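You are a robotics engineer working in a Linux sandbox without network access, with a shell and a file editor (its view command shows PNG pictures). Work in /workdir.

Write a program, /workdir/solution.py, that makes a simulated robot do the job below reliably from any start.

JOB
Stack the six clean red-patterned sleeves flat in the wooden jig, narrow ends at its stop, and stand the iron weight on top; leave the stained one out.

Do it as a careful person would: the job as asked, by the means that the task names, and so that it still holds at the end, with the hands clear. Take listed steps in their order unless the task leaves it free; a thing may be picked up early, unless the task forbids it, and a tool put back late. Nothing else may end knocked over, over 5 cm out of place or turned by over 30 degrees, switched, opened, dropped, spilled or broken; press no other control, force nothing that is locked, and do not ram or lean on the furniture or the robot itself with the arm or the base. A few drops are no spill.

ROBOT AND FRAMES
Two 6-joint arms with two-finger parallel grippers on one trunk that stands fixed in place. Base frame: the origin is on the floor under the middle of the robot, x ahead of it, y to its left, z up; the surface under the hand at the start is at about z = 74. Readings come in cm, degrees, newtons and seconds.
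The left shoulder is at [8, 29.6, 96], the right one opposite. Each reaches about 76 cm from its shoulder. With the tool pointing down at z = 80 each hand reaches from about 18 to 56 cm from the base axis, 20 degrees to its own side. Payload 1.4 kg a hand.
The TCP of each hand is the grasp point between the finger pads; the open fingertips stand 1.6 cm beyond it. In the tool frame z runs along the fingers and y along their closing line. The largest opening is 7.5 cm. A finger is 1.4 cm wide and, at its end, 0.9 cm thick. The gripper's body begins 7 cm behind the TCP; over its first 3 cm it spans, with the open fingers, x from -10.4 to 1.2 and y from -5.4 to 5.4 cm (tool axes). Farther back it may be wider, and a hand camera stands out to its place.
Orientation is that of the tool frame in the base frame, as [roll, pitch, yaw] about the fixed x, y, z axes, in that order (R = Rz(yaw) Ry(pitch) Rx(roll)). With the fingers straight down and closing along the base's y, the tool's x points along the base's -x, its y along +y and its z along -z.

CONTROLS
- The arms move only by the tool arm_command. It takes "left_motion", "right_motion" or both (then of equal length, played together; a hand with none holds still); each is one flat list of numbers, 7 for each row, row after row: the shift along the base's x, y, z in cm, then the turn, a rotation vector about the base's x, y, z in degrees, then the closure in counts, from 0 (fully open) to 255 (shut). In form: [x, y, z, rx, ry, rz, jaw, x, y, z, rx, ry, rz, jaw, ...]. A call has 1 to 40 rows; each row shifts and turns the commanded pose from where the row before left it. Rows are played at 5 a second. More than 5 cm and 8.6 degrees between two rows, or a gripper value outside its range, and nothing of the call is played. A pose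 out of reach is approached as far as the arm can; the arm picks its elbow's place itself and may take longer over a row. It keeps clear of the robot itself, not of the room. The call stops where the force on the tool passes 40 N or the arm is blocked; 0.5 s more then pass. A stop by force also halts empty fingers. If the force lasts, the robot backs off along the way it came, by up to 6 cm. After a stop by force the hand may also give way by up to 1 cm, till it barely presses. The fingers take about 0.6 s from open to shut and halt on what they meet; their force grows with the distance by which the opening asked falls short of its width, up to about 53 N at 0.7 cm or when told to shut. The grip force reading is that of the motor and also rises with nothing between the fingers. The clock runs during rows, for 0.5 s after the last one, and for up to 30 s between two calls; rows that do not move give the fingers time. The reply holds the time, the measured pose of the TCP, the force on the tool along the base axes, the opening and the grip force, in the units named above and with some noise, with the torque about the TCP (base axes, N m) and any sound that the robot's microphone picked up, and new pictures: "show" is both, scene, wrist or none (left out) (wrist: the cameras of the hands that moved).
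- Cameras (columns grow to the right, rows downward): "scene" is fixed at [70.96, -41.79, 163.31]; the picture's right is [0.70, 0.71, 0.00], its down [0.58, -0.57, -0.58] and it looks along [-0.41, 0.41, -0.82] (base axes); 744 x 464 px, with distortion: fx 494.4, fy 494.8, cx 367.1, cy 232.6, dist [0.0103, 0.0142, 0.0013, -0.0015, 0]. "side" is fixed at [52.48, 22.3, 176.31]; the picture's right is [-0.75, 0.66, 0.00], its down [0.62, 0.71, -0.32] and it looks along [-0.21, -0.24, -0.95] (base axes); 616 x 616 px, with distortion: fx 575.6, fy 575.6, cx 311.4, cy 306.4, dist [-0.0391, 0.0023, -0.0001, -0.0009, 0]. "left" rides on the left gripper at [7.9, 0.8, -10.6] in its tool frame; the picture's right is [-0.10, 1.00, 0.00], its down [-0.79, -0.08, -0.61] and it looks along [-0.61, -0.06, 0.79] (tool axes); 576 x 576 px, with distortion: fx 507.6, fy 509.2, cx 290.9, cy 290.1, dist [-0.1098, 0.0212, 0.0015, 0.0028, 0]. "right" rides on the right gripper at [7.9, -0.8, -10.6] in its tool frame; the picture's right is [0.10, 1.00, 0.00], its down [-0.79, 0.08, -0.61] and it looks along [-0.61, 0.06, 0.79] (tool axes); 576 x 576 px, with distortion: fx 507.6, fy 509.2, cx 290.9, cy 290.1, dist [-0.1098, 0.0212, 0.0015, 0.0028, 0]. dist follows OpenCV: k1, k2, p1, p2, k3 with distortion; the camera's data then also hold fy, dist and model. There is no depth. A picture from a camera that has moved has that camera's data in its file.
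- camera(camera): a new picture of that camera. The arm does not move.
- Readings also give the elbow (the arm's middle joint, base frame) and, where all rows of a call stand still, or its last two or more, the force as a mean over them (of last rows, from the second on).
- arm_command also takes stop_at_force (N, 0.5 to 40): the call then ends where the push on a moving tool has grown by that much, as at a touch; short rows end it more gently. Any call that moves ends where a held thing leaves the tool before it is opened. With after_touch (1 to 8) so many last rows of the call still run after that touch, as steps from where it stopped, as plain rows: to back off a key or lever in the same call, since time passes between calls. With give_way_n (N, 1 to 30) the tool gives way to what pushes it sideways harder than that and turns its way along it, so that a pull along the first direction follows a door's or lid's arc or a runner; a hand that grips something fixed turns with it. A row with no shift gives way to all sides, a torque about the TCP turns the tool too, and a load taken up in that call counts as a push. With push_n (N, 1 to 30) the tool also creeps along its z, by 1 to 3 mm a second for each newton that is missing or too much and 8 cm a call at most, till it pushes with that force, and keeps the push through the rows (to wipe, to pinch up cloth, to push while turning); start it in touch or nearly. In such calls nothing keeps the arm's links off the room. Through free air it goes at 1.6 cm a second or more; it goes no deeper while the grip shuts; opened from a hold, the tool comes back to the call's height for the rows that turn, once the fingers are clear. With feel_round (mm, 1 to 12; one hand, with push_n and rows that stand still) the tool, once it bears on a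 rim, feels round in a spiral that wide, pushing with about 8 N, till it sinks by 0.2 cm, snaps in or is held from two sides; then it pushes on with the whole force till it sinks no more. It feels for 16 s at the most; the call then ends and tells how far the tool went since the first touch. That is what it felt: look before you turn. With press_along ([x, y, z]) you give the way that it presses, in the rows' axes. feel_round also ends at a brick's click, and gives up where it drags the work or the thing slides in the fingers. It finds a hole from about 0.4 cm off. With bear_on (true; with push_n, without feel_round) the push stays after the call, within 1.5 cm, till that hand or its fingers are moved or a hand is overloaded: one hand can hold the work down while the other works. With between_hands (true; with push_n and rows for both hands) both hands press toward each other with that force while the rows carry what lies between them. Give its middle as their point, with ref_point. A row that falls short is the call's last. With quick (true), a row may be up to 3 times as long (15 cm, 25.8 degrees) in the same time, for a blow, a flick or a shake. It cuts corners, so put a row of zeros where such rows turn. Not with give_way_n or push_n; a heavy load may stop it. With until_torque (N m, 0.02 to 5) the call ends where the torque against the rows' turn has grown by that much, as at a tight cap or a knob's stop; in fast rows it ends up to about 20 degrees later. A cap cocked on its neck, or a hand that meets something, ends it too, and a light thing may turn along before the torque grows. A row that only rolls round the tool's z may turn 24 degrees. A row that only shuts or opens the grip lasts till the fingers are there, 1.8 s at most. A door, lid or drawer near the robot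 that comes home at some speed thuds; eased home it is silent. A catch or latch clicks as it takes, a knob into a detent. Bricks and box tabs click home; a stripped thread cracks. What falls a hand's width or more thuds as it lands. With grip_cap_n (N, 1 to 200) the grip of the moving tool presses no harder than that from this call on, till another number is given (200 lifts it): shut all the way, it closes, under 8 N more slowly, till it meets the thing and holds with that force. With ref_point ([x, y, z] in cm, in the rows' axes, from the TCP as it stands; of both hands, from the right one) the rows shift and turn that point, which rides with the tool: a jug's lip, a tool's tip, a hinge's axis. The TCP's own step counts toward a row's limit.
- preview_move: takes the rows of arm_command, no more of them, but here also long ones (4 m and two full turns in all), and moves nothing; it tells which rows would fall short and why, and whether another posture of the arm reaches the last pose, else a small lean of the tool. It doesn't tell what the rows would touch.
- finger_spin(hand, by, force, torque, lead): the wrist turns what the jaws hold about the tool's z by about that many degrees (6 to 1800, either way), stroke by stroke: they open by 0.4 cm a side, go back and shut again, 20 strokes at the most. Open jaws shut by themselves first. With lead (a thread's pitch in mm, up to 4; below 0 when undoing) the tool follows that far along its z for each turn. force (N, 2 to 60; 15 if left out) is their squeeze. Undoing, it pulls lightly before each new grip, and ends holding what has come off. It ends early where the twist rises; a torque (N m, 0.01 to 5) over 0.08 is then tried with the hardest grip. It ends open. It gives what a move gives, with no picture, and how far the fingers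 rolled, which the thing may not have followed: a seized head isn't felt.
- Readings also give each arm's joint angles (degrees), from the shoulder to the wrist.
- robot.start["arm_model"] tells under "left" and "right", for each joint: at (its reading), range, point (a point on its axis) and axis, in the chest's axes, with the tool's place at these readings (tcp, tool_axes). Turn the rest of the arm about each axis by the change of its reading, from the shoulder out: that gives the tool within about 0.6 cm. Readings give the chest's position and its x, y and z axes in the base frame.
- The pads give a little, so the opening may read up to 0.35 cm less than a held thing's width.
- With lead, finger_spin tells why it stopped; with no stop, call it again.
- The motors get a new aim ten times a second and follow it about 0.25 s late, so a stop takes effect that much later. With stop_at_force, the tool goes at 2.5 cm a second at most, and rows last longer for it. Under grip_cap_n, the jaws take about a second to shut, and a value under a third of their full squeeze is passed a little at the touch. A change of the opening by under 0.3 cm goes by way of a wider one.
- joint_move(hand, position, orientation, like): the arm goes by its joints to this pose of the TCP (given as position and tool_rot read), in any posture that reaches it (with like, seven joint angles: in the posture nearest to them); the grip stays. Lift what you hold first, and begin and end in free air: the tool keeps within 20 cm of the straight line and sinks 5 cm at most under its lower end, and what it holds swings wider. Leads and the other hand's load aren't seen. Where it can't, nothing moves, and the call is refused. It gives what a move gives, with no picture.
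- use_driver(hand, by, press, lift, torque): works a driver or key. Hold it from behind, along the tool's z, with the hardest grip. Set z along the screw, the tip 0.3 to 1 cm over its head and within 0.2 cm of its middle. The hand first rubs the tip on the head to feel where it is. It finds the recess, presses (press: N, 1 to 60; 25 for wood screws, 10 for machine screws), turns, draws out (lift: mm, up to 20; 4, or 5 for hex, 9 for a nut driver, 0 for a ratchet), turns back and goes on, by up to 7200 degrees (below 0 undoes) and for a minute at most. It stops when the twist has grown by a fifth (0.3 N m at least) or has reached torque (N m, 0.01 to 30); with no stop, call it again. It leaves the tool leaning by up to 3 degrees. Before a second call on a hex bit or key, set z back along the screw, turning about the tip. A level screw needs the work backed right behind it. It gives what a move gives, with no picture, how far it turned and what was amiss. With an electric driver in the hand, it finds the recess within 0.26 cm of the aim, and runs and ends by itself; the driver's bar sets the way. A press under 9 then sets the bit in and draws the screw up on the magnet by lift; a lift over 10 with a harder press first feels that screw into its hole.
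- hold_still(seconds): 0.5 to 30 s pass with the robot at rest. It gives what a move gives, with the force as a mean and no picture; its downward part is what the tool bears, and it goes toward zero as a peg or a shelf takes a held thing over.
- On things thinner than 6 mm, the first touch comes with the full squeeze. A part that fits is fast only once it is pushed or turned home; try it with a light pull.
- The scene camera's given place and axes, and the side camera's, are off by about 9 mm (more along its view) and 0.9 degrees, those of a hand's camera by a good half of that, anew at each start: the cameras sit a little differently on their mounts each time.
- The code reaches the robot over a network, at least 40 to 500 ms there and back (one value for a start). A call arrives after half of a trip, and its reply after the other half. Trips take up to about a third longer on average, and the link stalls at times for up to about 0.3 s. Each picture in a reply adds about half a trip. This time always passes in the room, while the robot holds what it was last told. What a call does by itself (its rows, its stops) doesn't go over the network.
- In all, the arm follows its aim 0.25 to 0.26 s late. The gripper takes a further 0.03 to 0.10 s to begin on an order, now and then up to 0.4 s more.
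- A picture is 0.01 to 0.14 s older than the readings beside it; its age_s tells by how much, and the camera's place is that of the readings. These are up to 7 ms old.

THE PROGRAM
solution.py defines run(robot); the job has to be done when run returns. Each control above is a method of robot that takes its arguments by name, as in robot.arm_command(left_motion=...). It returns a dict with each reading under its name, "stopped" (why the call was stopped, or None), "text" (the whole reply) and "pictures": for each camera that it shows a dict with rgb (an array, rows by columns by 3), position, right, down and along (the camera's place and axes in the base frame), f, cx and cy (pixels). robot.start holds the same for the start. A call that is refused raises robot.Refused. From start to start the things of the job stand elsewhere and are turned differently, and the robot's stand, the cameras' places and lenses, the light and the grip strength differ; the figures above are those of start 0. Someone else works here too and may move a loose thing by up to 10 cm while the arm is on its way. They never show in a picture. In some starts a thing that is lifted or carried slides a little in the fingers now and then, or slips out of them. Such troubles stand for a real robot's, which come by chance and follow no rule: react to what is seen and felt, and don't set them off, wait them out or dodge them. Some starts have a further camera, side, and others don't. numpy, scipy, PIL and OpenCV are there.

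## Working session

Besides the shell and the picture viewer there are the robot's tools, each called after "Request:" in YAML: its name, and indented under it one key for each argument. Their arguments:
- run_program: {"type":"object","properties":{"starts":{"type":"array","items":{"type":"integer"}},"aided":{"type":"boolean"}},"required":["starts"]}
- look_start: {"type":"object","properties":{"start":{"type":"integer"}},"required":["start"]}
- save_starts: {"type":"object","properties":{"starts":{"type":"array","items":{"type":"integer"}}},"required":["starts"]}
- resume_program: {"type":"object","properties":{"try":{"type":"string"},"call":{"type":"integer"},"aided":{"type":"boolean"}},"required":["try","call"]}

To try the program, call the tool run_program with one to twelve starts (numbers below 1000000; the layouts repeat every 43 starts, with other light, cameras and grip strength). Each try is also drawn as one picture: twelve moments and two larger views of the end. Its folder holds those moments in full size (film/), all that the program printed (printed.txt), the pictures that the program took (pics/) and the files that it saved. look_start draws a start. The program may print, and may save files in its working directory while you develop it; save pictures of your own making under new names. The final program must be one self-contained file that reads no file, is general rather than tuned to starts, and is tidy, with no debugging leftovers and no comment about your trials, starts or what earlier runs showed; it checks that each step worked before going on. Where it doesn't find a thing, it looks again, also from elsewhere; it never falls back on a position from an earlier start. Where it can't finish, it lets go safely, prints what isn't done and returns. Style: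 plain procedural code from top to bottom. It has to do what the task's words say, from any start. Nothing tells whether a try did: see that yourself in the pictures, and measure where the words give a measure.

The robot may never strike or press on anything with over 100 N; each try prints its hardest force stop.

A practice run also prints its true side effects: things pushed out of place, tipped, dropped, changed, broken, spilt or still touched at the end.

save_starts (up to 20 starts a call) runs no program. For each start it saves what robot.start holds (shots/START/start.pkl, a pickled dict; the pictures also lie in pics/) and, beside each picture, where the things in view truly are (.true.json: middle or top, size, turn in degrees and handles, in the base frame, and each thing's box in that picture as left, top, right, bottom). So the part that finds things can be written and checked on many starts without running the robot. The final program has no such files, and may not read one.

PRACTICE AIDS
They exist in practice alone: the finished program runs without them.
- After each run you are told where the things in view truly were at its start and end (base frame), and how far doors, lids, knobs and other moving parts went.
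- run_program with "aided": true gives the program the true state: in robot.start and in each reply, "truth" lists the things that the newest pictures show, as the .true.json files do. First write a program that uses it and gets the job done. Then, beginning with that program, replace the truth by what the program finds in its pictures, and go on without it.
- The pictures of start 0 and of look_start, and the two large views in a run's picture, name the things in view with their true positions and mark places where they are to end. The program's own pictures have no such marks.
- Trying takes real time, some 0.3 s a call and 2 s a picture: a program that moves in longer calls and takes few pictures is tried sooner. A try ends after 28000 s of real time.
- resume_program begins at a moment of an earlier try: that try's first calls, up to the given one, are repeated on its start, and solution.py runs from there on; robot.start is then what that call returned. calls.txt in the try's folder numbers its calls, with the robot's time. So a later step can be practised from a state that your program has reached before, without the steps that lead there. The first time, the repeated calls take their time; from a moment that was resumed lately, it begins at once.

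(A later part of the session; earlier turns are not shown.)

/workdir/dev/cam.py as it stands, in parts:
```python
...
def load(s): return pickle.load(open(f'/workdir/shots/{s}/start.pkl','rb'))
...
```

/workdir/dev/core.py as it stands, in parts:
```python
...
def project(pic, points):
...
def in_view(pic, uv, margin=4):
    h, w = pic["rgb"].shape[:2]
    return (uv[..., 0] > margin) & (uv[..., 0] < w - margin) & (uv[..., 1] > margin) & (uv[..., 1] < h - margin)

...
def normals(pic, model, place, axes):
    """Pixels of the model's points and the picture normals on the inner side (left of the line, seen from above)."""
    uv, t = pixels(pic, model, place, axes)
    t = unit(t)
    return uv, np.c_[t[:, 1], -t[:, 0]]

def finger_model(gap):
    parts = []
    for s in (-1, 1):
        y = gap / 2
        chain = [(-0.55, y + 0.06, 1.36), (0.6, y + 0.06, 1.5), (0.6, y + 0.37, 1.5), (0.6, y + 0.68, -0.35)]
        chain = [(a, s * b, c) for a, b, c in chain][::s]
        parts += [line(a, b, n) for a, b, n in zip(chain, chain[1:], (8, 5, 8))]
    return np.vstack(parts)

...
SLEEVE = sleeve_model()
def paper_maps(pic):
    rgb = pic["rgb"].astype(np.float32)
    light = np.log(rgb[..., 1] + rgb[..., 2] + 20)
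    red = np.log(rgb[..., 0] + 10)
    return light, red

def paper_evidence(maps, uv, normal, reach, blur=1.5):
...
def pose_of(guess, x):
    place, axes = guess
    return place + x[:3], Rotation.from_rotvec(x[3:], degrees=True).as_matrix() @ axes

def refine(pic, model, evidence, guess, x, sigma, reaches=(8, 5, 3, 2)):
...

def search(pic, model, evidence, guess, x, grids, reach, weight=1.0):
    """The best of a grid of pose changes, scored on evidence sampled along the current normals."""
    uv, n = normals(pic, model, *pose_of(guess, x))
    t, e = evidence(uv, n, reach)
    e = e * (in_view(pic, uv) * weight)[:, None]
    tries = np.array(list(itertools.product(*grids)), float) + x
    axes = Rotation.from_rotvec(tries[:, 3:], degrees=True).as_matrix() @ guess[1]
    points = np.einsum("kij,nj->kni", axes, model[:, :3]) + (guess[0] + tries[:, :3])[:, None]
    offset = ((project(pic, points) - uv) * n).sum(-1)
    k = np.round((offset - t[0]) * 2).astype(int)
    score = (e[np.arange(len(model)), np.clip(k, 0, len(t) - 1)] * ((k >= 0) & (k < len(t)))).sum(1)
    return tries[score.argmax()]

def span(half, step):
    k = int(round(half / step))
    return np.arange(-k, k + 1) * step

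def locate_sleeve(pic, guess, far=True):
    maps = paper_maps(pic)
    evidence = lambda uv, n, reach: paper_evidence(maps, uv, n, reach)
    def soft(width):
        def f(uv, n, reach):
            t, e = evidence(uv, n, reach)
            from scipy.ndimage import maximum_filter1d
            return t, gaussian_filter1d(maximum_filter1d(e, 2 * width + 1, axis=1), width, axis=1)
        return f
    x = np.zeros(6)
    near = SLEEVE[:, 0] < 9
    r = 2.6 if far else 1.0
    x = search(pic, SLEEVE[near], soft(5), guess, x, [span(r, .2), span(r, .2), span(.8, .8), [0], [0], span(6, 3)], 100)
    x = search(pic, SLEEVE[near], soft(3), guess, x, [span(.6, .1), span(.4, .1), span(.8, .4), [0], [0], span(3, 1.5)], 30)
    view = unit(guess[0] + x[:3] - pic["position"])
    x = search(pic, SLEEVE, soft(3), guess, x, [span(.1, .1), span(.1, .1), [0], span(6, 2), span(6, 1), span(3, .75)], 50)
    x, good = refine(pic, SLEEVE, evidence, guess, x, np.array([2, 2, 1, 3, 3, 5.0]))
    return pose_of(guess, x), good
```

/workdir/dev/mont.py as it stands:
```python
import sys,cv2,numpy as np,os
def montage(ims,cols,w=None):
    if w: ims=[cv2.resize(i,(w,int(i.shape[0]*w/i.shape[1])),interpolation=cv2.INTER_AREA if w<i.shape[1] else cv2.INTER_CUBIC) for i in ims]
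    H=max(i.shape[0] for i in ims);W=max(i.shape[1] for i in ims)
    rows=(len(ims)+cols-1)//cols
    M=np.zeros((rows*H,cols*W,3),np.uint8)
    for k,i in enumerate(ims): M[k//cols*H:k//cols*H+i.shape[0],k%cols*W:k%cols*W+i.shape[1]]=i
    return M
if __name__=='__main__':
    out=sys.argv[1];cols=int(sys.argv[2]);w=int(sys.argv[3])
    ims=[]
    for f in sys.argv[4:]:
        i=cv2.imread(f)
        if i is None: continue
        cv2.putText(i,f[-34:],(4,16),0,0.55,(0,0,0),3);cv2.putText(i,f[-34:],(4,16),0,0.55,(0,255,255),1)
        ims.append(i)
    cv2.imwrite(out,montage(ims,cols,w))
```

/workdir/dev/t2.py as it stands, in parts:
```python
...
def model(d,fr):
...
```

View /workdir/dev/a.png

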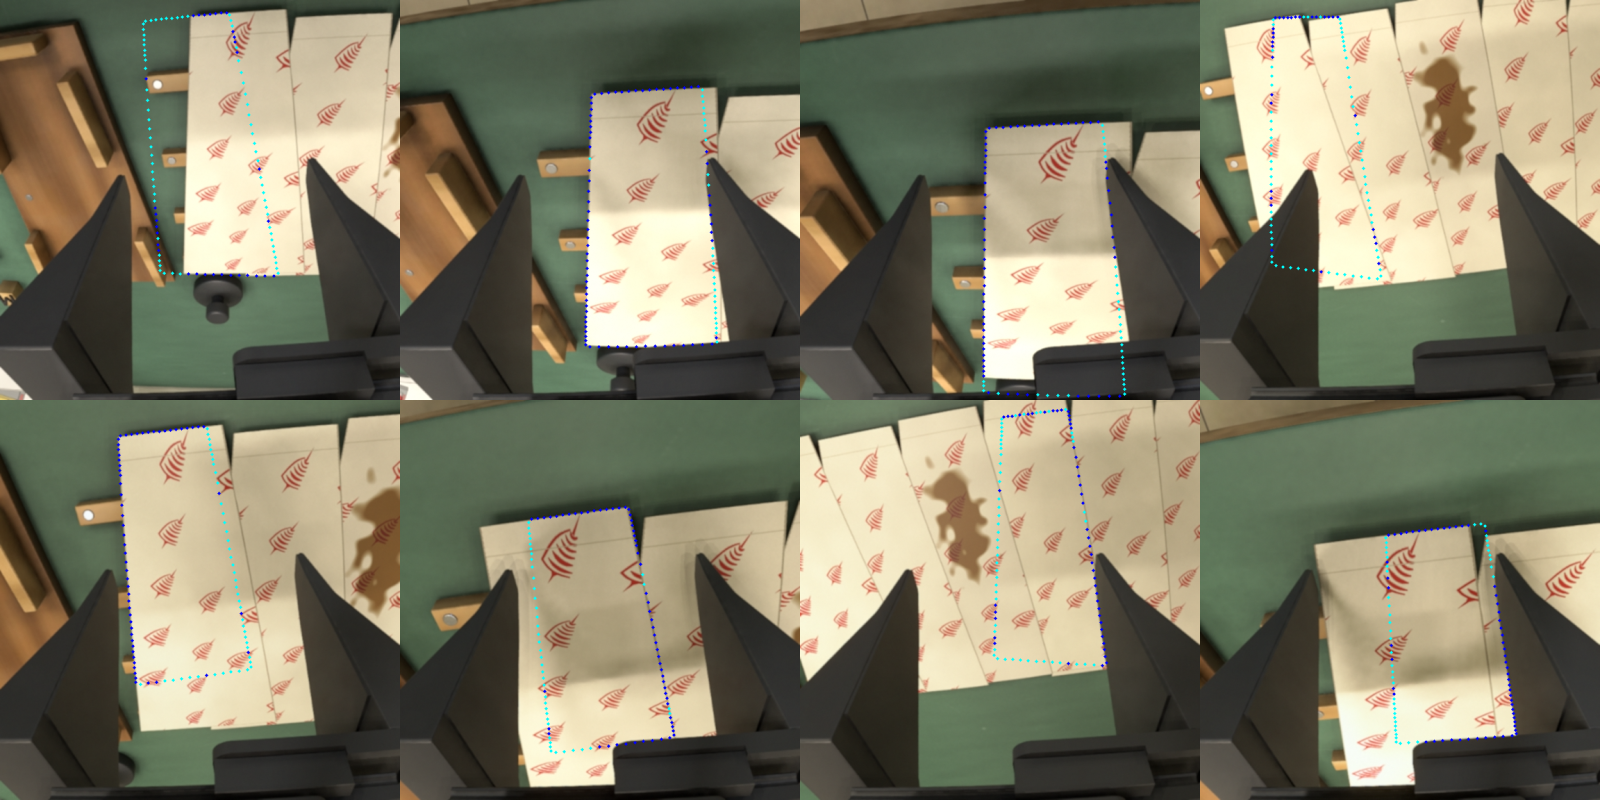

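```bash
cd /workdir/dev; python3 - <<'E'
s=open('core.py').read()
s=s.replace("for a, b, c in chain][::s]","for a, b, c in chain][::-s]")
i=s.index("def search(");j=s.index("def span(")
s=s[:i]+'''def slopes(image, blur):
    smooth = cv2.GaussianBlur(image, (0, 0), blur)
    return np.dstack([cv2.Sobel(smooth, cv2.CV_32F, 1, 0), cv2.Sobel(smooth, cv2.CV_32F, 0, 1)]) * (blur / 8)

def search(pic, model, slope, guess, x, grids):
    """The best of a grid of pose changes, by how many of the model's points fall on edges that face the right way."""
    _, n = normals(pic, model, *pose_of(guess, x))
    tries = np.array(list(itertools.product(*grids)), float) + x
    axes = Rotation.from_rotvec(tries[:, 3:], degrees=True).as_matrix() @ guess[1]
    uv = project(pic, model[:, :3] @ axes.transpose(0, 2, 1) + (guess[0] + tries[:, :3])[:, None])
    ok = in_view(pic, uv)
    at = (uv.round() * ok[..., None]).astype(int)
    g = slope[at[..., 1], at[..., 0]]
    across = np.abs(g[..., 0] * n[:, 1] - g[..., 1] * n[:, 0])
    score = np.tanh(np.maximum((g * n).sum(-1) - across, 0) / 0.15) * ok
    return tries[score.sum(1).argmax()]

'''+s[j:]
i=s.index("def locate_sleeve(")
s=s[:i]+'''def locate_sleeve(pic, guess, r=2.6):
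    maps = paper_maps(pic)
    evidence = lambda uv, n, reach: paper_evidence(maps, uv, n, reach)
    slope = slopes(maps[1], 3.0)
    near = SLEEVE[:32]
    x = search(pic, near, slope, guess, np.zeros(6), [span(r, .2), span(r, .2), span(.8, .8), [0], [0], span(4, 4)])
    x = search(pic, SLEEVE, slope, guess, x, [span(.2, .2), span(.2, .2), span(.4, .4), [0], span(6, 1), span(5, 1)])
    x, good = refine(pic, SLEEVE, evidence, guess, x, np.array([2, 2, 1, 3, 3, 5.0]), (12, 8, 5, 3, 2))
    return pose_of(guess, x), good
'''
open('core.py','w').write(s)
E
python3 t5.py
```

```text
left [ 0.08 -0.08 -0.06  0.95] [0.48 0.37 0.54 0.06] 0.7380952380952381 [1.27 0.82 1.16]
right [ 0.08 -0.05 -0.23  0.92] [0.44 0.35 0.5  0.1 ] 0.5 [0.86 0.71 0.97]
[np.float64(0.12612429101097805), np.float64(-0.008109709250772461), np.float64(-0.2570157891731206), np.float64(1.0)] [np.float64(0.4239831345700563), np.float64(-0.5116385688402993), np.float64(-0.23417431152178952), np.float64(1.0)]
003_start0/pics/024 [23.59 -0.82 75.51] [ 5.36  2.69 -0.07] 1.0 0.9411764705882353 0.4599418640136719
003_start0/pics/026 [24.03 -1.11 75.43] [ 1.45  3.62 -0.12] 0.96875 0.8725490196078431 0.304612398147583
003_start0/pics/028 [24.26 -1.35 75.36] [ 3.04  3.27 -0.2 ] 0.96875 0.6666666666666666 0.23378348350524902
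007_start1/pics/025 [28.51 -4.16 76.35] [-0.89  0.2   0.46] 1.0 0.8137254901960784 0.2329998016357422
007_start1/pics/027 [28.22 -4.2  75.83] [-0.58  0.52  0.14] 1.0 0.9509803921568627 0.23077940940856934
007_start1/pics/030 [28.19 -3.83 75.99] [-4.02  4.7  -0.92] 0.96875 0.6176470588235294 0.31560683250427246
007_start1/pics/022 [28.1  16.8  75.25] [-2.61 -1.73 -0.54] 0.375 0.5490196078431373 0.2637941837310791
008_start1/pics/046 [28.24 -3.79 75.75] [-2.87  2.97 -0.34] 0.96875 0.7647058823529411 0.2786598205566406
```

View /workdir/dev/a.png

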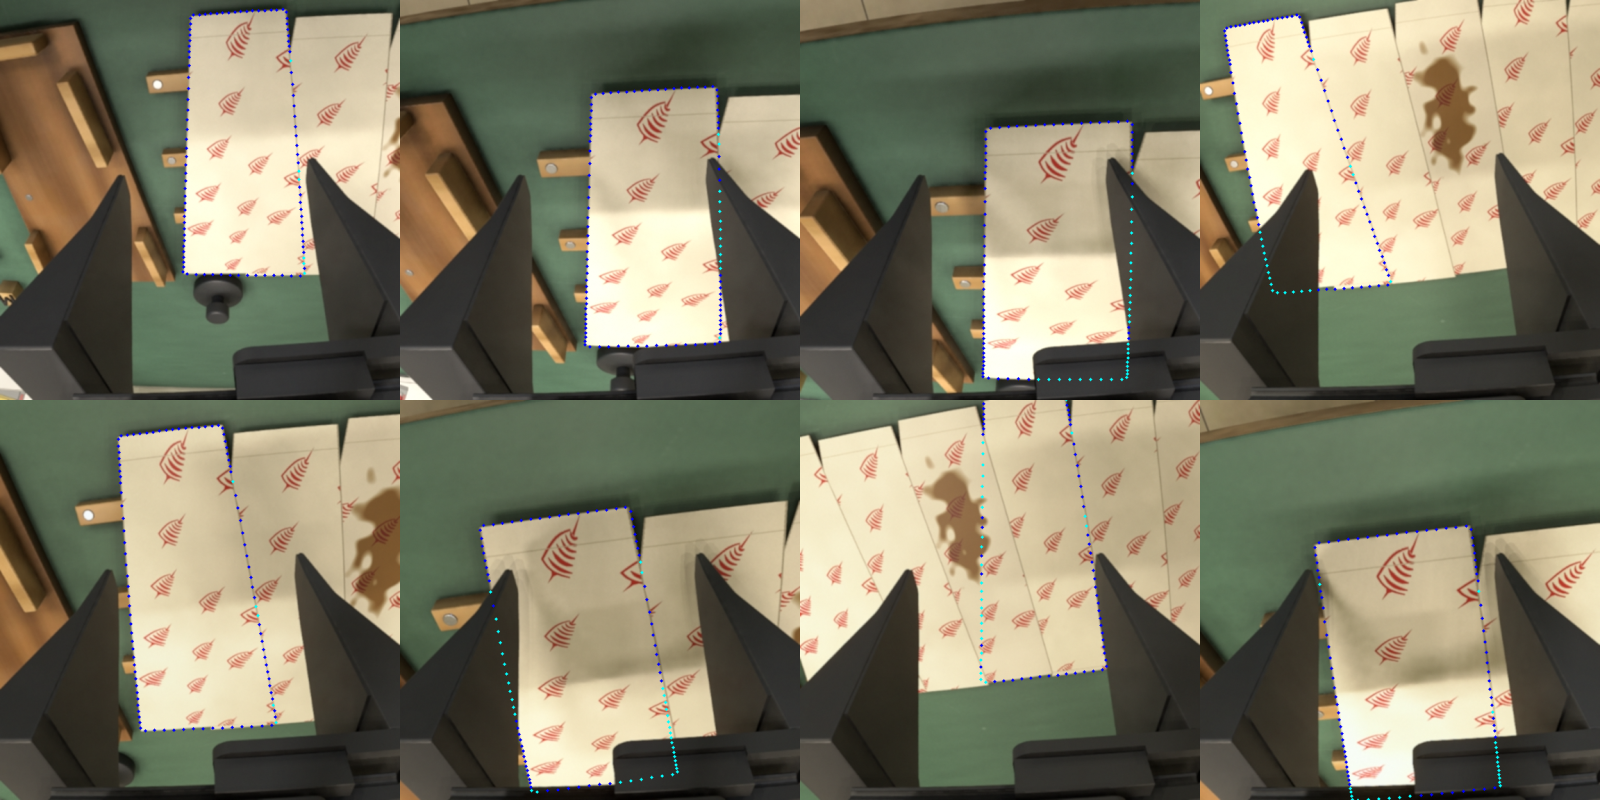

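```bash
cd /workdir; ls; ls dev runs; cat dev/lib.py; cat solution.py
```

```text
dev
pics
runs
shots
solution.py
start0
dev:
__pycache__
a.png
b.png
ba.py
cam.py
core.py
lib.py
m1.png
mont.py
t1.py
t2.py
t3.py
t4.py
t5.py
v2.py

runs:
003_start0
004_start0
005_start0
006_start0
007_start1
008_start1
009_start1
010_start1
import numpy as np,cv2,pickle,json
from scipy.spatial.transform import Rotation as Rot
np.set_printoptions(precision=2,suppress=True,linewidth=160)
R0=np.diag([-1.,1,-1])
def rot(ax,deg): return Rot.from_euler(ax,deg,degrees=True).as_matrix()
class H:
    def __init__(s,robot,hand,jaw=0):
        s.r=robot;s.h=hand;s.last=robot.start;s.jaw=jaw;s.n=0
    def pos(s): return np.array(s.last[s.h+'_position'],float)
    def R(s): return rot('xyz',s.last[s.h+'_tool_rot'])
    def rows(s,d,rv,jaw=None,step=3.,astep=6.,n=None):
        if jaw is None: jaw=s.jaw
        if n is None: n=int(max(1,np.ceil(np.linalg.norm(d)/step),np.ceil(np.linalg.norm(rv)/astep)))
        return [float(v) for _ in range(n) for v in (*(np.array(d)/n),*(np.array(rv)/n),jaw)]
    def cmd(s,rows,**k):
        s.jaw=rows[-1]
        s.last=s.r.arm_command(**{s.h+'_motion':rows},**k);return s.last
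    def rel(s,d,rv=(0,0,0),jaw=None,step=3.,n=None,still=0,**k):
        r=s.rows(d,rv,jaw,step,n=n); r+=[0,0,0,0,0,0,r[-1]]*still
        return s.cmd(r,**k)
    def go(s,p,R=None,jaw=None,it=2,step=3.,**k):
        for i in range(it):
            rv=np.zeros(3) if R is None else Rot.from_matrix(R@s.R().T).as_rotvec(degrees=True)
            s.rel(np.array(p)-s.pos(),rv,jaw,step,**(k if i==it-1 else {}))
        return s.last
    def pr(s,tag=''):
        l=s.last;h=s.h
        print(tag,'t',l['t'],'p',l[h+'_position'],'r',l[h+'_tool_rot'],'F',l[h+'_force'],'gap',l[h+'_finger_gap'],'gf',l[h+'_grip_force'],'stop',l['stopped'],flush=True)
    def preview(s,p,R):
        rv=Rot.from_matrix(R@s.R().T).as_rotvec(degrees=True)
        return s.r.preview_move(**{s.h+'_motion':[float(v) for v in (*(np.array(p)-s.pos()),*rv,s.jaw)]})
def sleeves(rep):
    d={}
    for t in rep.get('truth',[]):
        if 'sleeve' in t['name']: d[tuple(t['centre'])]=t
    return sorted(d.values(),key=lambda t:t['centre'][1])
def prs(rep,idx=None):
    for i,t in enumerate(sleeves(rep)):
        if idx is None or i in idx: print('   ',t['name'][:5],t['centre'],t.get('corners'),t.get('top_z'))
def settle(L,p,R=None,tol=.12,n=8,**k):
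    for i in range(n):
        e=np.array(p)-L.pos()
        rv=np.zeros(3) if R is None else Rot.from_matrix(R@L.R().T).as_rotvec(degrees=True)
        if np.linalg.norm(e)<tol and np.linalg.norm(rv)<1: break
        g=1 if i==0 else .7
        L.rel(e*g,rv*g,step=1.5,still=1)
    print('settle',i,e,rv)
import sys; sys.path.insert(0,'/workdir/dev')
from lib import *
def run(robot):
    L=H(robot,'left')
    def see(tag):
        r=robot.camera(camera='right');L.pr(tag);prs(r,[0])
    settle(L,(27.9,-5.85,78),R0,tol=.15)
    L.rel((0,0,-2.6),n=4,still=1,show='wrist');L.pr()
    for j in (70,150,235):
        L.rel((0,0,0),jaw=j,n=3,show='wrist');see(j)
        L.rel((0,0,16),n=10,still=2,show='both');see('up')
        L.rel((0,0,-16),n=10)
    L.rel((0,0,0),jaw=0,n=3)
    L.rel((0,0,8),show='both');see('end');prs(L.last,[1])
```

```bash
cd /workdir; cat dev/core.py; cat dev/cam.py; cat dev/t5.py; cat dev/mont.py; cat dev/v2.py
```

```text
import itertools
import cv2
import numpy as np
from scipy.ndimage import gaussian_filter1d, map_coordinates
from scipy.optimize import least_squares
from scipy.spatial.transform import Rotation
np.set_printoptions(precision=2,suppress=True,linewidth=170)
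DOWN = np.diag([-1.0, 1.0, -1.0])
LENGTH, NARROW, WIDE = 27.5, 3.15, 6.95

def turn(x=0.0, y=0.0, z=0.0):
    return Rotation.from_euler("xyz", [x, y, z], degrees=True).as_matrix()

def camera_axes(pic):
    return np.array([pic["right"], pic["down"], pic["along"]], float).T

def project(pic, points):
    c = (np.asarray(points, float) - pic["position"]) @ camera_axes(pic)
    depth = np.maximum(c[..., 2], 0.5)
    x, y = np.clip(c[..., 0] / depth, -1.5, 1.5), np.clip(c[..., 1] / depth, -1.5, 1.5)
    k1, k2, p1, p2, k3 = pic.get("dist", np.zeros(5))
    r = x * x + y * y
    gain = 1 + r * (k1 + r * (k2 + r * k3))
    u = x * gain + 2 * p1 * x * y + p2 * (r + 2 * x * x)
    v = y * gain + 2 * p2 * x * y + p1 * (r + 2 * y * y)
    return np.stack([pic["cx"] + pic["f"] * u, pic["cy"] + pic.get("fy", pic["f"]) * v], -1)

def sample(image, uv):
    return map_coordinates(image, [uv[..., 1], uv[..., 0]], order=1, mode="nearest")

def in_view(pic, uv, margin=4):
    h, w = pic["rgb"].shape[:2]
    return (uv[..., 0] > margin) & (uv[..., 0] < w - margin) & (uv[..., 1] > margin) & (uv[..., 1] < h - margin)

def edge(a, b, inward, n):
    """n points on the line a-b, each with the direction toward the thing's inside."""
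    s = ((np.arange(n) + 0.5) / n)[:, None]
    return np.c_[np.array(a) * (1 - s) + np.array(b) * s, np.tile(inward, (n, 1))]

def pixels(pic, model, place, axes):
    points = model[:, :3] @ axes.T + place
    along = model[:, 3:6] @ axes.T
    uv = project(pic, points)
    return uv, project(pic, points + 0.02 * along) - uv

def unit(v):
    return v / np.maximum(np.linalg.norm(v, axis=-1, keepdims=True), 1e-9)

def line(a, b, n):
    s = ((np.arange(n) + 0.5) / n)[:, None]
    a, b = np.array(a, float), np.array(b, float)
    return np.c_[a * (1 - s) + b * s, np.tile(unit(b - a), (n, 1))]

def normals(pic, model, place, axes):
    """Pixels of the model's points and the picture normals on the inner side (left of the line, seen from above)."""
    uv, t = pixels(pic, model, place, axes)
    t = unit(t)
    return uv, np.c_[t[:, 1], -t[:, 0]]

def finger_model(gap):
    parts = []
    for s in (-1, 1):
        y = gap / 2
        chain = [(-0.55, y + 0.06, 1.36), (0.6, y + 0.06, 1.5), (0.6, y + 0.37, 1.5), (0.6, y + 0.68, -0.35)]
        chain = [(a, s * b, c) for a, b, c in chain][::-s]
        parts += [line(a, b, n) for a, b, n in zip(chain, chain[1:], (8, 5, 8))]
    return np.vstack(parts)

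def profile(image, uv, normal, reach):
    t = np.arange(-reach, reach + 0.1, 0.5)
    return t, sample(image, uv[:, None] + t[None, :, None] * normal[:, None])

def peak(t, evidence):
    k = np.clip(evidence.argmax(1), 1, len(t) - 2)
    a, b, c = (evidence[np.arange(len(k)), k + j] for j in (-1, 0, 1))
    return t[k] + 0.5 * np.clip((a - c) / (2 * (a - 2 * b + c) - 1e-9), -1, 1), b

def find_mount(pic, tcp, axes, gap):
    """Shift of the hand camera on its mount (tool axes), from where the fingertips show."""
    value = np.log(cv2.GaussianBlur(pic["rgb"].astype(np.float32), (0, 0), 0.8).max(2) + 10)
    model = finger_model(gap)
    uv, n = normals(pic, model, tcp, axes)
    shifts = np.array(list(itertools.product(range(-56, 57, 2), repeat=2)), float)
    for half in np.split(np.arange(len(model)), 2):
        at = uv[half] + shifts[:, None]
        inner, outer = sample(value, at + 2.5 * n[half]), sample(value, at - 2.5 * n[half])
        score = np.clip(outer - inner, -0.5, 0.5).mean(1) - 0.5 * inner.std(1)
        uv[half] += shifts[score.argmax()]
    seen = lambda m: project(pic, (model[:, :3] - m) @ axes.T + tcp)
    mount = least_squares(lambda m: (seen(m) - uv).ravel(), np.zeros(3)).x
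    for reach in (5, 3):
        uv = seen(mount)
        t, values = profile(np.exp(value), uv, n, reach)
        offset, _ = peak(t, -gaussian_filter1d(values, 1.5, axis=1, order=1))
        fit = least_squares(lambda m: ((seen(m) - uv) * n).sum(1) - offset, mount, loss="soft_l1", f_scale=0.5)
        mount = fit.x
    return mount, np.mean(np.abs(fit.fun) < 1.5)

def sleeve_model():
    w = lambda x: NARROW + (WIDE - NARROW) * x / LENGTH
    return np.vstack([line((0, NARROW, 0), (0, -NARROW, 0), 16),
                      line((0, -NARROW, 0), (3, -w(3), 0), 8), line((3, w(3), 0), (0, NARROW, 0), 8),
                      line((3, -w(3), 0), (LENGTH, -WIDE, 0), 28), line((LENGTH, WIDE, 0), (3, w(3), 0), 28),
                      line((LENGTH, -WIDE, 0), (LENGTH, WIDE, 0), 14)])
SLEEVE = sleeve_model()

def paper_maps(pic):
    rgb = pic["rgb"].astype(np.float32)
    light = np.log(rgb[..., 1] + rgb[..., 2] + 20)
    red = np.log(rgb[..., 0] + 10)
    return light, red

def paper_evidence(maps, uv, normal, reach, blur=1.5):
    light, red = maps
    t, a = profile(light, uv, normal, reach + 4)
    _, b = profile(red, uv, normal, reach + 4)
    step = np.minimum(gaussian_filter1d(a, blur, axis=1, order=1), 4 * gaussian_filter1d(b, blur, axis=1, order=1)) * blur / 0.1
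    ridge = (gaussian_filter1d(b, 6, axis=1) - gaussian_filter1d(b, blur, axis=1)) / 0.04
    leaf = np.abs(gaussian_filter1d(a - b, 6, axis=1) - gaussian_filter1d(a - b, blur, axis=1)) / 0.04
    flat = np.abs(gaussian_filter1d(a, 4, axis=1, order=1)) / 0.006
    seam = 0.7 * np.tanh(np.maximum(ridge - leaf - flat, 0))
    return t[8:-8], np.maximum(np.tanh(np.maximum(step, 0)), seam)[:, 8:-8]

def pose_of(guess, x):
    place, axes = guess
    return place + x[:3], Rotation.from_rotvec(x[3:], degrees=True).as_matrix() @ axes

def refine(pic, model, evidence, guess, x, sigma, reaches=(8, 5, 3, 2)):
    for reach in reaches:
        uv, n = normals(pic, model, *pose_of(guess, x))
        t, e = evidence(uv, n, reach)
        offset, strength = peak(t, e * (1 - 0.3 * (t / reach) ** 2))
        ok = in_view(pic, uv) & (strength > 0.25)
        def residual(x):
            place, axes = pose_of(guess, x)
            moved = project(pic, model[ok, :3] @ axes.T + place) - uv[ok]
            return np.r_[(moved * n[ok]).sum(1) - offset[ok], 0.7 * x / sigma]
        fit = least_squares(residual, x, loss="cauchy", f_scale=0.25 * reach + 0.2, max_nfev=12)
        x = fit.x
    good = np.zeros(len(model), bool)
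    good[ok] = np.abs(fit.fun[:-6]) < 1.5
    return x, good

def slopes(image, blur):
    smooth = cv2.GaussianBlur(image, (0, 0), blur)
    return np.dstack([cv2.Sobel(smooth, cv2.CV_32F, 1, 0), cv2.Sobel(smooth, cv2.CV_32F, 0, 1)]) * (blur / 8)

def search(pic, model, slope, guess, x, grids):
    """The best of a grid of pose changes, by how many of the model's points fall on edges that face the right way."""
    _, n = normals(pic, model, *pose_of(guess, x))
    tries = np.array(list(itertools.product(*grids)), float) + x
    axes = Rotation.from_rotvec(tries[:, 3:], degrees=True).as_matrix() @ guess[1]
    uv = project(pic, model[:, :3] @ axes.transpose(0, 2, 1) + (guess[0] + tries[:, :3])[:, None])
    ok = in_view(pic, uv)
    at = (uv.round() * ok[..., None]).astype(int)
    g = slope[at[..., 1], at[..., 0]]
    across = np.abs(g[..., 0] * n[:, 1] - g[..., 1] * n[:, 0])
    score = np.tanh(np.maximum((g * n).sum(-1) - across, 0) / 0.15) * ok
    return tries[score.sum(1).argmax()]

def span(half, step):
    k = int(round(half / step))
    return np.arange(-k, k + 1) * step

def locate_sleeve(pic, guess, r=2.6):
    maps = paper_maps(pic)
    evidence = lambda uv, n, reach: paper_evidence(maps, uv, n, reach)
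    slope = slopes(maps[1], 3.0)
    near = SLEEVE[:32]
    x = search(pic, near, slope, guess, np.zeros(6), [span(r, .2), span(r, .2), span(.8, .8), [0], [0], span(4, 4)])
    x = search(pic, SLEEVE, slope, guess, x, [span(.2, .2), span(.2, .2), span(.4, .4), [0], span(6, 1), span(5, 1)])
    x, good = refine(pic, SLEEVE, evidence, guess, x, np.array([2, 2, 1, 3, 3, 5.0]), (12, 8, 5, 3, 2))
    return pose_of(guess, x), good
import numpy as np,cv2,pickle,json,glob
def K(p): return np.array([[p['f'],0,p['cx']],[0,p.get('fy',p['f']),p['cy']],[0,0,1.]])
def Rc(p):
    M=np.array([p['right'],p['down'],p['along']],float).T
    u,_,v=np.linalg.svd(M); return u@v
def proj(p,X):
    X=np.asarray(X,float).reshape(-1,3)
    c=(X-np.array(p['position']))@Rc(p)
    return cv2.projectPoints(c,np.zeros(3),np.zeros(3),K(p),np.array(p.get('dist',[0]*5),float))[0].reshape(-1,2)
def rays(p,uv):
    n=cv2.undistortPointsIter(np.asarray(uv,float).reshape(-1,1,2),K(p),np.array(p.get('dist',[0]*5),float),None,None,(3,30,1e-9)).reshape(-1,2)
    return np.c_[n,np.ones(len(n))]@Rc(p).T
def onz(p,uv,z):
    d=rays(p,uv);o=np.array(p['position'])
    return o+d*((z-o[2])/d[:,2])[:,None]
def ortho(p,x0,x1,y0,y1,z,s):
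    # up = +x, left = +y
    xs=x1-(np.arange(int((x1-x0)*s))+.5)/s; ys=y1-(np.arange(int((y1-y0)*s))+.5)/s
    X,Y=np.meshgrid(xs,ys,indexing='ij')
    uv=proj(p,np.c_[X.ravel(),Y.ravel(),np.full(X.size,z)]).reshape(*X.shape,2).astype(np.float32)
    return cv2.remap(p['rgb'],uv[...,0],uv[...,1],cv2.INTER_CUBIC)
def load(s): return pickle.load(open(f'/workdir/shots/{s}/start.pkl','rb'))
def truth(s):
    th={}
    for f in glob.glob(f'/workdir/shots/{s}/pics/*.true.json'):
        for t in json.load(open(f))['things']: th[(t['name'],tuple(t['centre']))]=t
    return list(th.values())
def loadpic(f):
    p=json.load(open(f.replace('.png','.json')));p['rgb']=cv2.imread(f)[...,::-1].copy();return p
from core import *
from cam import load,loadpic,truth
from mont import montage
import time
M={'left':[],'right':[]}
for s in range(30):
    st=load(s)
    for h in M:
        m,q=find_mount(st['pictures'][h],np.array(st[h+'_position']),turn(*st[h+'_tool_rot']),st[h+'_finger_gap']);M[h].append([*m,q])
for h in M: a=np.array(M[h]);print(h,a.mean(0),a.std(0),a[:,3].min(),abs(a[:,:3]).max(0))
print(M['left'][1],M['left'][0])
ims=[]
for f,g in [('003_start0/pics/024',(24.65,-3)),('003_start0/pics/026',(24.65,-3)),('003_start0/pics/028',(24.65,-3)),('007_start1/pics/025',(29.65,-3)),('007_start1/pics/027',(29.65,-3)),('007_start1/pics/030',(29.65,-3)),('007_start1/pics/022',(29.65,18)),('008_start1/pics/046',(29.65,-3))]:
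    p=loadpic(f'../runs/{f}_left.png');t=time.time()
    p['position']=np.array(p['position'])+DOWN@np.array(M['left'][int(f[9])][:3])
    (pl,ax),good=locate_sleeve(p,(np.array([*g,75.05]),np.eye(3)))
    print(f,pl,Rotation.from_matrix(ax).as_euler('xyz',degrees=True),good[:32].mean(),good.mean(),time.time()-t)
    im=p['rgb'][...,::-1].copy()
    for q,k in zip(project(p,SLEEVE[:,:3]@ax.T+pl),good): cv2.circle(im,tuple(q.round().astype(int)),2,(255,0,0) if k else (255,255,0),-1)
    ims.append(im)
cv2.imwrite('a.png',montage(ims,4,400))
import sys,cv2,numpy as np,os
def montage(ims,cols,w=None):
    if w: ims=[cv2.resize(i,(w,int(i.shape[0]*w/i.shape[1])),interpolation=cv2.INTER_AREA if w<i.shape[1] else cv2.INTER_CUBIC) for i in ims]
    H=max(i.shape[0] for i in ims);W=max(i.shape[1] for i in ims)
    rows=(len(ims)+cols-1)//cols
    M=np.zeros((rows*H,cols*W,3),np.uint8)
    for k,i in enumerate(ims): M[k//cols*H:k//cols*H+i.shape[0],k%cols*W:k%cols*W+i.shape[1]]=i
    return M
if __name__=='__main__':
    out=sys.argv[1];cols=int(sys.argv[2]);w=int(sys.argv[3])
    ims=[]
    for f in sys.argv[4:]:
        i=cv2.imread(f)
        if i is None: continue
        cv2.putText(i,f[-34:],(4,16),0,0.55,(0,0,0),3);cv2.putText(i,f[-34:],(4,16),0,0.55,(0,255,255),1)
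        ims.append(i)
    cv2.imwrite(out,montage(ims,cols,w))
import sys,glob,cv2;sys.path.insert(0,'dev')
from mont import montage
R=sys.argv[1]+'/pics/';nl=int(sys.argv[2]);nr=int(sys.argv[3])
l=[cv2.imread(f) for f in sorted(glob.glob(R+'*_left.png'))[-nl:]] if nl else []
r=[cv2.imread(f)[::-1,::-1] for f in sorted(glob.glob(R+'*_right.png'))[-nr:]] if nr else []
cv2.imwrite('dev/m1.png',montage(l+r,int(sys.argv[4]),int(sys.argv[5])))
```

View /workdir/start0/pics/000_scene.png

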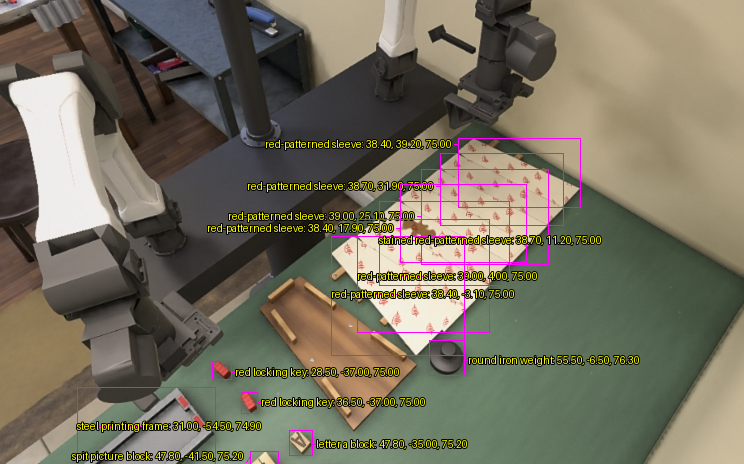

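View /workdir/start0/pics/000_side.png

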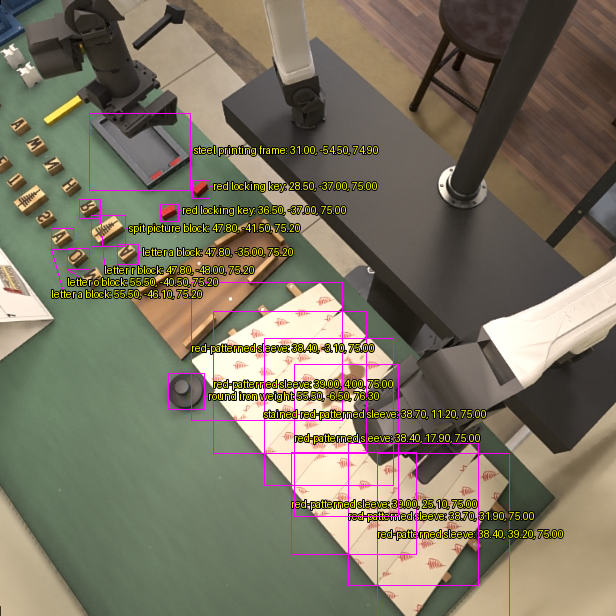

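```bash
cd /workdir; cat runs/010_start1/printed.txt | cut -c1-220; ls runs/010_start1 runs/010_start1/pics | head -60; python3 -c "
import json
d=json.load(open('shots/1/pics/'+sorted(__import__('os').listdir('shots/1/pics'))[-1]));print(json.dumps(d)[:3000])"
```

```text
settle 7 [0.08 0.   0.1 ] [ 0.  -0.1 -0.2]
 t 104.3 p [27.89, -5.9, 76.3] r [179.8, -0.3, -179.7] F [0.4, 0.3, 5.9] gap 7.48 gf 0.0 stop None
70 t 105.9 p [28.05, -6.25, 76.19] r [-179.3, 0.0, -179.7] F [0.8, -1.5, 5.9] gap 5.49 gf 0.0 stop None
    red-p [42.3, 0.1, 75.0] [[28.3, 0.5, 75.1], [53.7, -8.7, 75.0], [56.4, 3.0, 75.1], [29.5, 5.9, 75.1]] 75.1
up t 109.3 p [27.49, -5.31, 89.34] r [178.1, -2.0, -179.9] F [-1.8, 1.7, -3.4] gap 5.48 gf 0.0 stop None
    red-p [42.3, 0.1, 75.0] [[28.3, 0.5, 75.1], [53.7, -8.7, 75.0], [56.4, 3.0, 75.1], [29.5, 5.9, 75.1]] 75.1
150 t 113.9 p [28.01, -6.31, 76.15] r [-179.2, -0.3, -179.7] F [0.6, 0.2, 5.0] gap 3.08 gf 0.0 stop None
    red-p [42.3, 0.1, 75.0] [[28.3, 0.5, 75.1], [53.7, -8.7, 75.0], [56.4, 3.0, 75.1], [29.5, 5.9, 75.1]] 75.1
up t 117.3 p [27.53, -5.38, 89.35] r [178.1, -2.1, -179.9] F [-0.9, 2.0, -2.5] gap 3.08 gf 0.0 stop None
    red-p [42.3, 0.1, 75.0] [[28.3, 0.5, 75.1], [53.7, -8.7, 75.0], [56.4, 3.0, 75.1], [29.5, 5.9, 75.1]] 75.1
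235 t 121.9 p [28.02, -6.39, 76.1] r [-178.9, -0.3, -179.7] F [1.8, -1.7, 6.0] gap 0.54 gf 0.0 stop None
    red-p [42.3, 0.1, 75.0] [[28.3, 0.5, 75.1], [53.7, -8.7, 75.0], [56.4, 3.0, 75.1], [29.5, 5.9, 75.1]] 75.1
up t 125.4 p [27.52, -5.37, 89.32] r [178.4, -2.0, -179.8] F [-0.7, 0.5, -3.3] gap 0.54 gf 0.1 stop None
    red-p [42.3, 0.1, 75.0] [[28.3, 0.5, 75.1], [53.7, -8.7, 75.0], [56.4, 3.0, 75.1], [29.5, 5.9, 75.1]] 75.1
end t 131.4 p [28.0, -5.44, 81.48] r [178.8, 0.1, 179.6] F [-0.1, 1.1, -1.3] gap 7.47 gf 0.2 stop None
    red-p [42.2, 0.4, 75.1] [[28.4, 2.5, 75.2], [52.5, -9.7, 75.0], [56.6, 1.6, 75.1], [30.3, 7.7, 75.2]] 75.2
    red-p [45.1, 5.3, 75.0] [[31.1, 6.2, 75.0], [56.2, -3.8, 75.0], [59.3, 7.8, 75.0], [32.6, 11.6, 75.1]] 75.1
runs/010_start1:
calls.txt
film
film.png
pics
printed.txt
solution.py

runs/010_start1/pics:
084_right.json
084_right.png
093_left.json
093_left.png
094_left.json
094_left.png
096_right.json
096_right.png
097_left.json
097_left.png
097_scene.json
097_scene.png
098_right.json
098_right.png
100_left.json
100_left.png
101_right.json
101_right.png
102_left.json
102_left.png
102_scene.json
102_scene.png
103_right.json
103_right.png
105_left.json
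105_left.png
106_right.json
106_right.png
107_left.json
107_left.png
107_scene.json
107_scene.png
108_right.json
108_right.png
111_left.json
111_left.png
111_scene.json
111_scene.png
112_right.json
112_right.png
{"time_s": 0.0, "things": [{"name": "red-patterned sleeve", "centre": [43.4, 39.2, 75.0], "corners": [[29.7, 41.8, 75.0], [29.7, 36.2, 75.0], [56.6, 33.3, 75.0], [56.4, 45.3, 75.0]], "top_z": 75.1, "box": [461, 268, 519, 396]}, {"name": "red-patterned sleeve", "centre": [43.7, 31.9, 75.0], "corners": [[30.0, 34.8, 75.0], [30.0, 29.2, 75.0], [56.7, 25.7, 75.0], [56.9, 37.7, 75.1]], "top_z": 75.1, "box": [429, 269, 483, 399]}, {"name": "red-patterned sleeve", "centre": [44.0, 25.1, 75.0], "corners": [[30.3, 27.8, 75.0], [30.3, 22.2, 75.0], [57.1, 19.1, 75.0], [57.1, 31.1, 75.1]], "top_z": 75.1, "box": [384, 271, 451, 400]}, {"name": "red-patterned sleeve", "centre": [43.4, 17.9, 75.0], "corners": [[29.7, 20.8, 75.0], [29.7, 15.2, 75.0], [56.5, 11.8, 75.0], [56.5, 23.8, 75.1]], "top_z": 75.1, "box": [367, 284, 416, 397]}, {"name": "red-patterned sleeve", "centre": [44.0, 3.9, 75.0], "corners": [[30.3, 6.8, 75.0], [30.3, 1.2, 75.0], [57.1, -2.1, 75.0], [57.1, 9.9, 75.1]], "top_z": 75.1, "box": [281, 270, 349, 400]}, {"name": "red-patterned sleeve", "centre": [43.4, -3.2, 75.0], "corners": [[29.7, -0.2, 75.0], [29.7, -5.8, 75.0], [56.4, -9.3, 75.0], [56.6, 2.7, 75.1]], "top_z": 75.1, "box": [246, 268, 314, 397]}, {"name": "round iron weight", "centre": [63.7, -15.8, 76.3], "size": [6.2, 6.2, 4.6], "yaw": -60.0, "tilt": 0, "foot_top_z": [74.0, 78.6], "box": [204, 416, 235, 448]}, {"name": "red locking key", "centre": [33.5, -37.0, 75.0], "size": [1.4, 3.0, 2.0], "yaw": -83.0, "tilt": 0, "foot_top_z": [74.0, 76.0], "box": [121, 281, 131, 296]}, {"name": "steel printing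 frame", "centre": [36.0, -54.5, 74.9], "size": [20.6, 10.6, 1.8], "yaw": -90.0, "tilt": 0, "foot_top_z": [74.0, 75.8], "box": [-5, 275, 95, 325]}, {"name": "red locking key", "centre": [41.5, -37.0, 75.0], "size": [1.4, 3.0, 2.0], "yaw": -98.0, "tilt": 0, "foot_top_z": [74.0, 76.0], "box": [117, 317, 129, 333]}, {"name": "stained red-patterned sleeve", "centre": [43.7, 11.1, 75.0], "corners": [[30.0, 13.8, 75.0], [30.0, 8.2, 75.0], [56.9, 5.3, 75.0], [56.7, 17.3, 75.1]], "top_z": 75.1, "box": [331, 269, 385, 398]}, {"name": "spit picture block", "centre": [52.8, -41.5, 75.2], "size": [5.5, 3.0, 2.3], "yaw": -2.0, "tilt": 0, "foot_top_z": [74.0, 76.3], "box": [87, 364, 109, 392]}, {"name": "letter r block", "centre": [52.8, -48.0, 75.2], "size": [1.7, 3.0, 2.3], "yaw": -96.0, "tilt": 0, "foot_top_z": [74.0, 76.3], "box": [60, 370, 75, 386]}, {"name": "letter a block", "centre": [52.8, -35.0, 75.2], "size": [2.0, 3.0, 2.3], "yaw": -87.0, "tilt": 0, "foot_top_z": [74.0, 76.3], "box": [123, 370, 136, 386]}, {"name": "letter a block", "centre": [60.5, -46.1, 75.2], "size": [2.0, 3.0, 2.3], "yaw": 88.0, "tilt": 0, "foot_top_z": [74.0, 76.3], "box": [66, 408, 81, 423]}, {"name": "letter o block", "centre": [60.5, -40.6, 75.2], "size": [1.9, 3.0, 2.3], "yaw": -85.0, "tilt": 0, "foot_top_z": [74.0, 76.3], "box": [93, 408, 106, 423]}]}
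```

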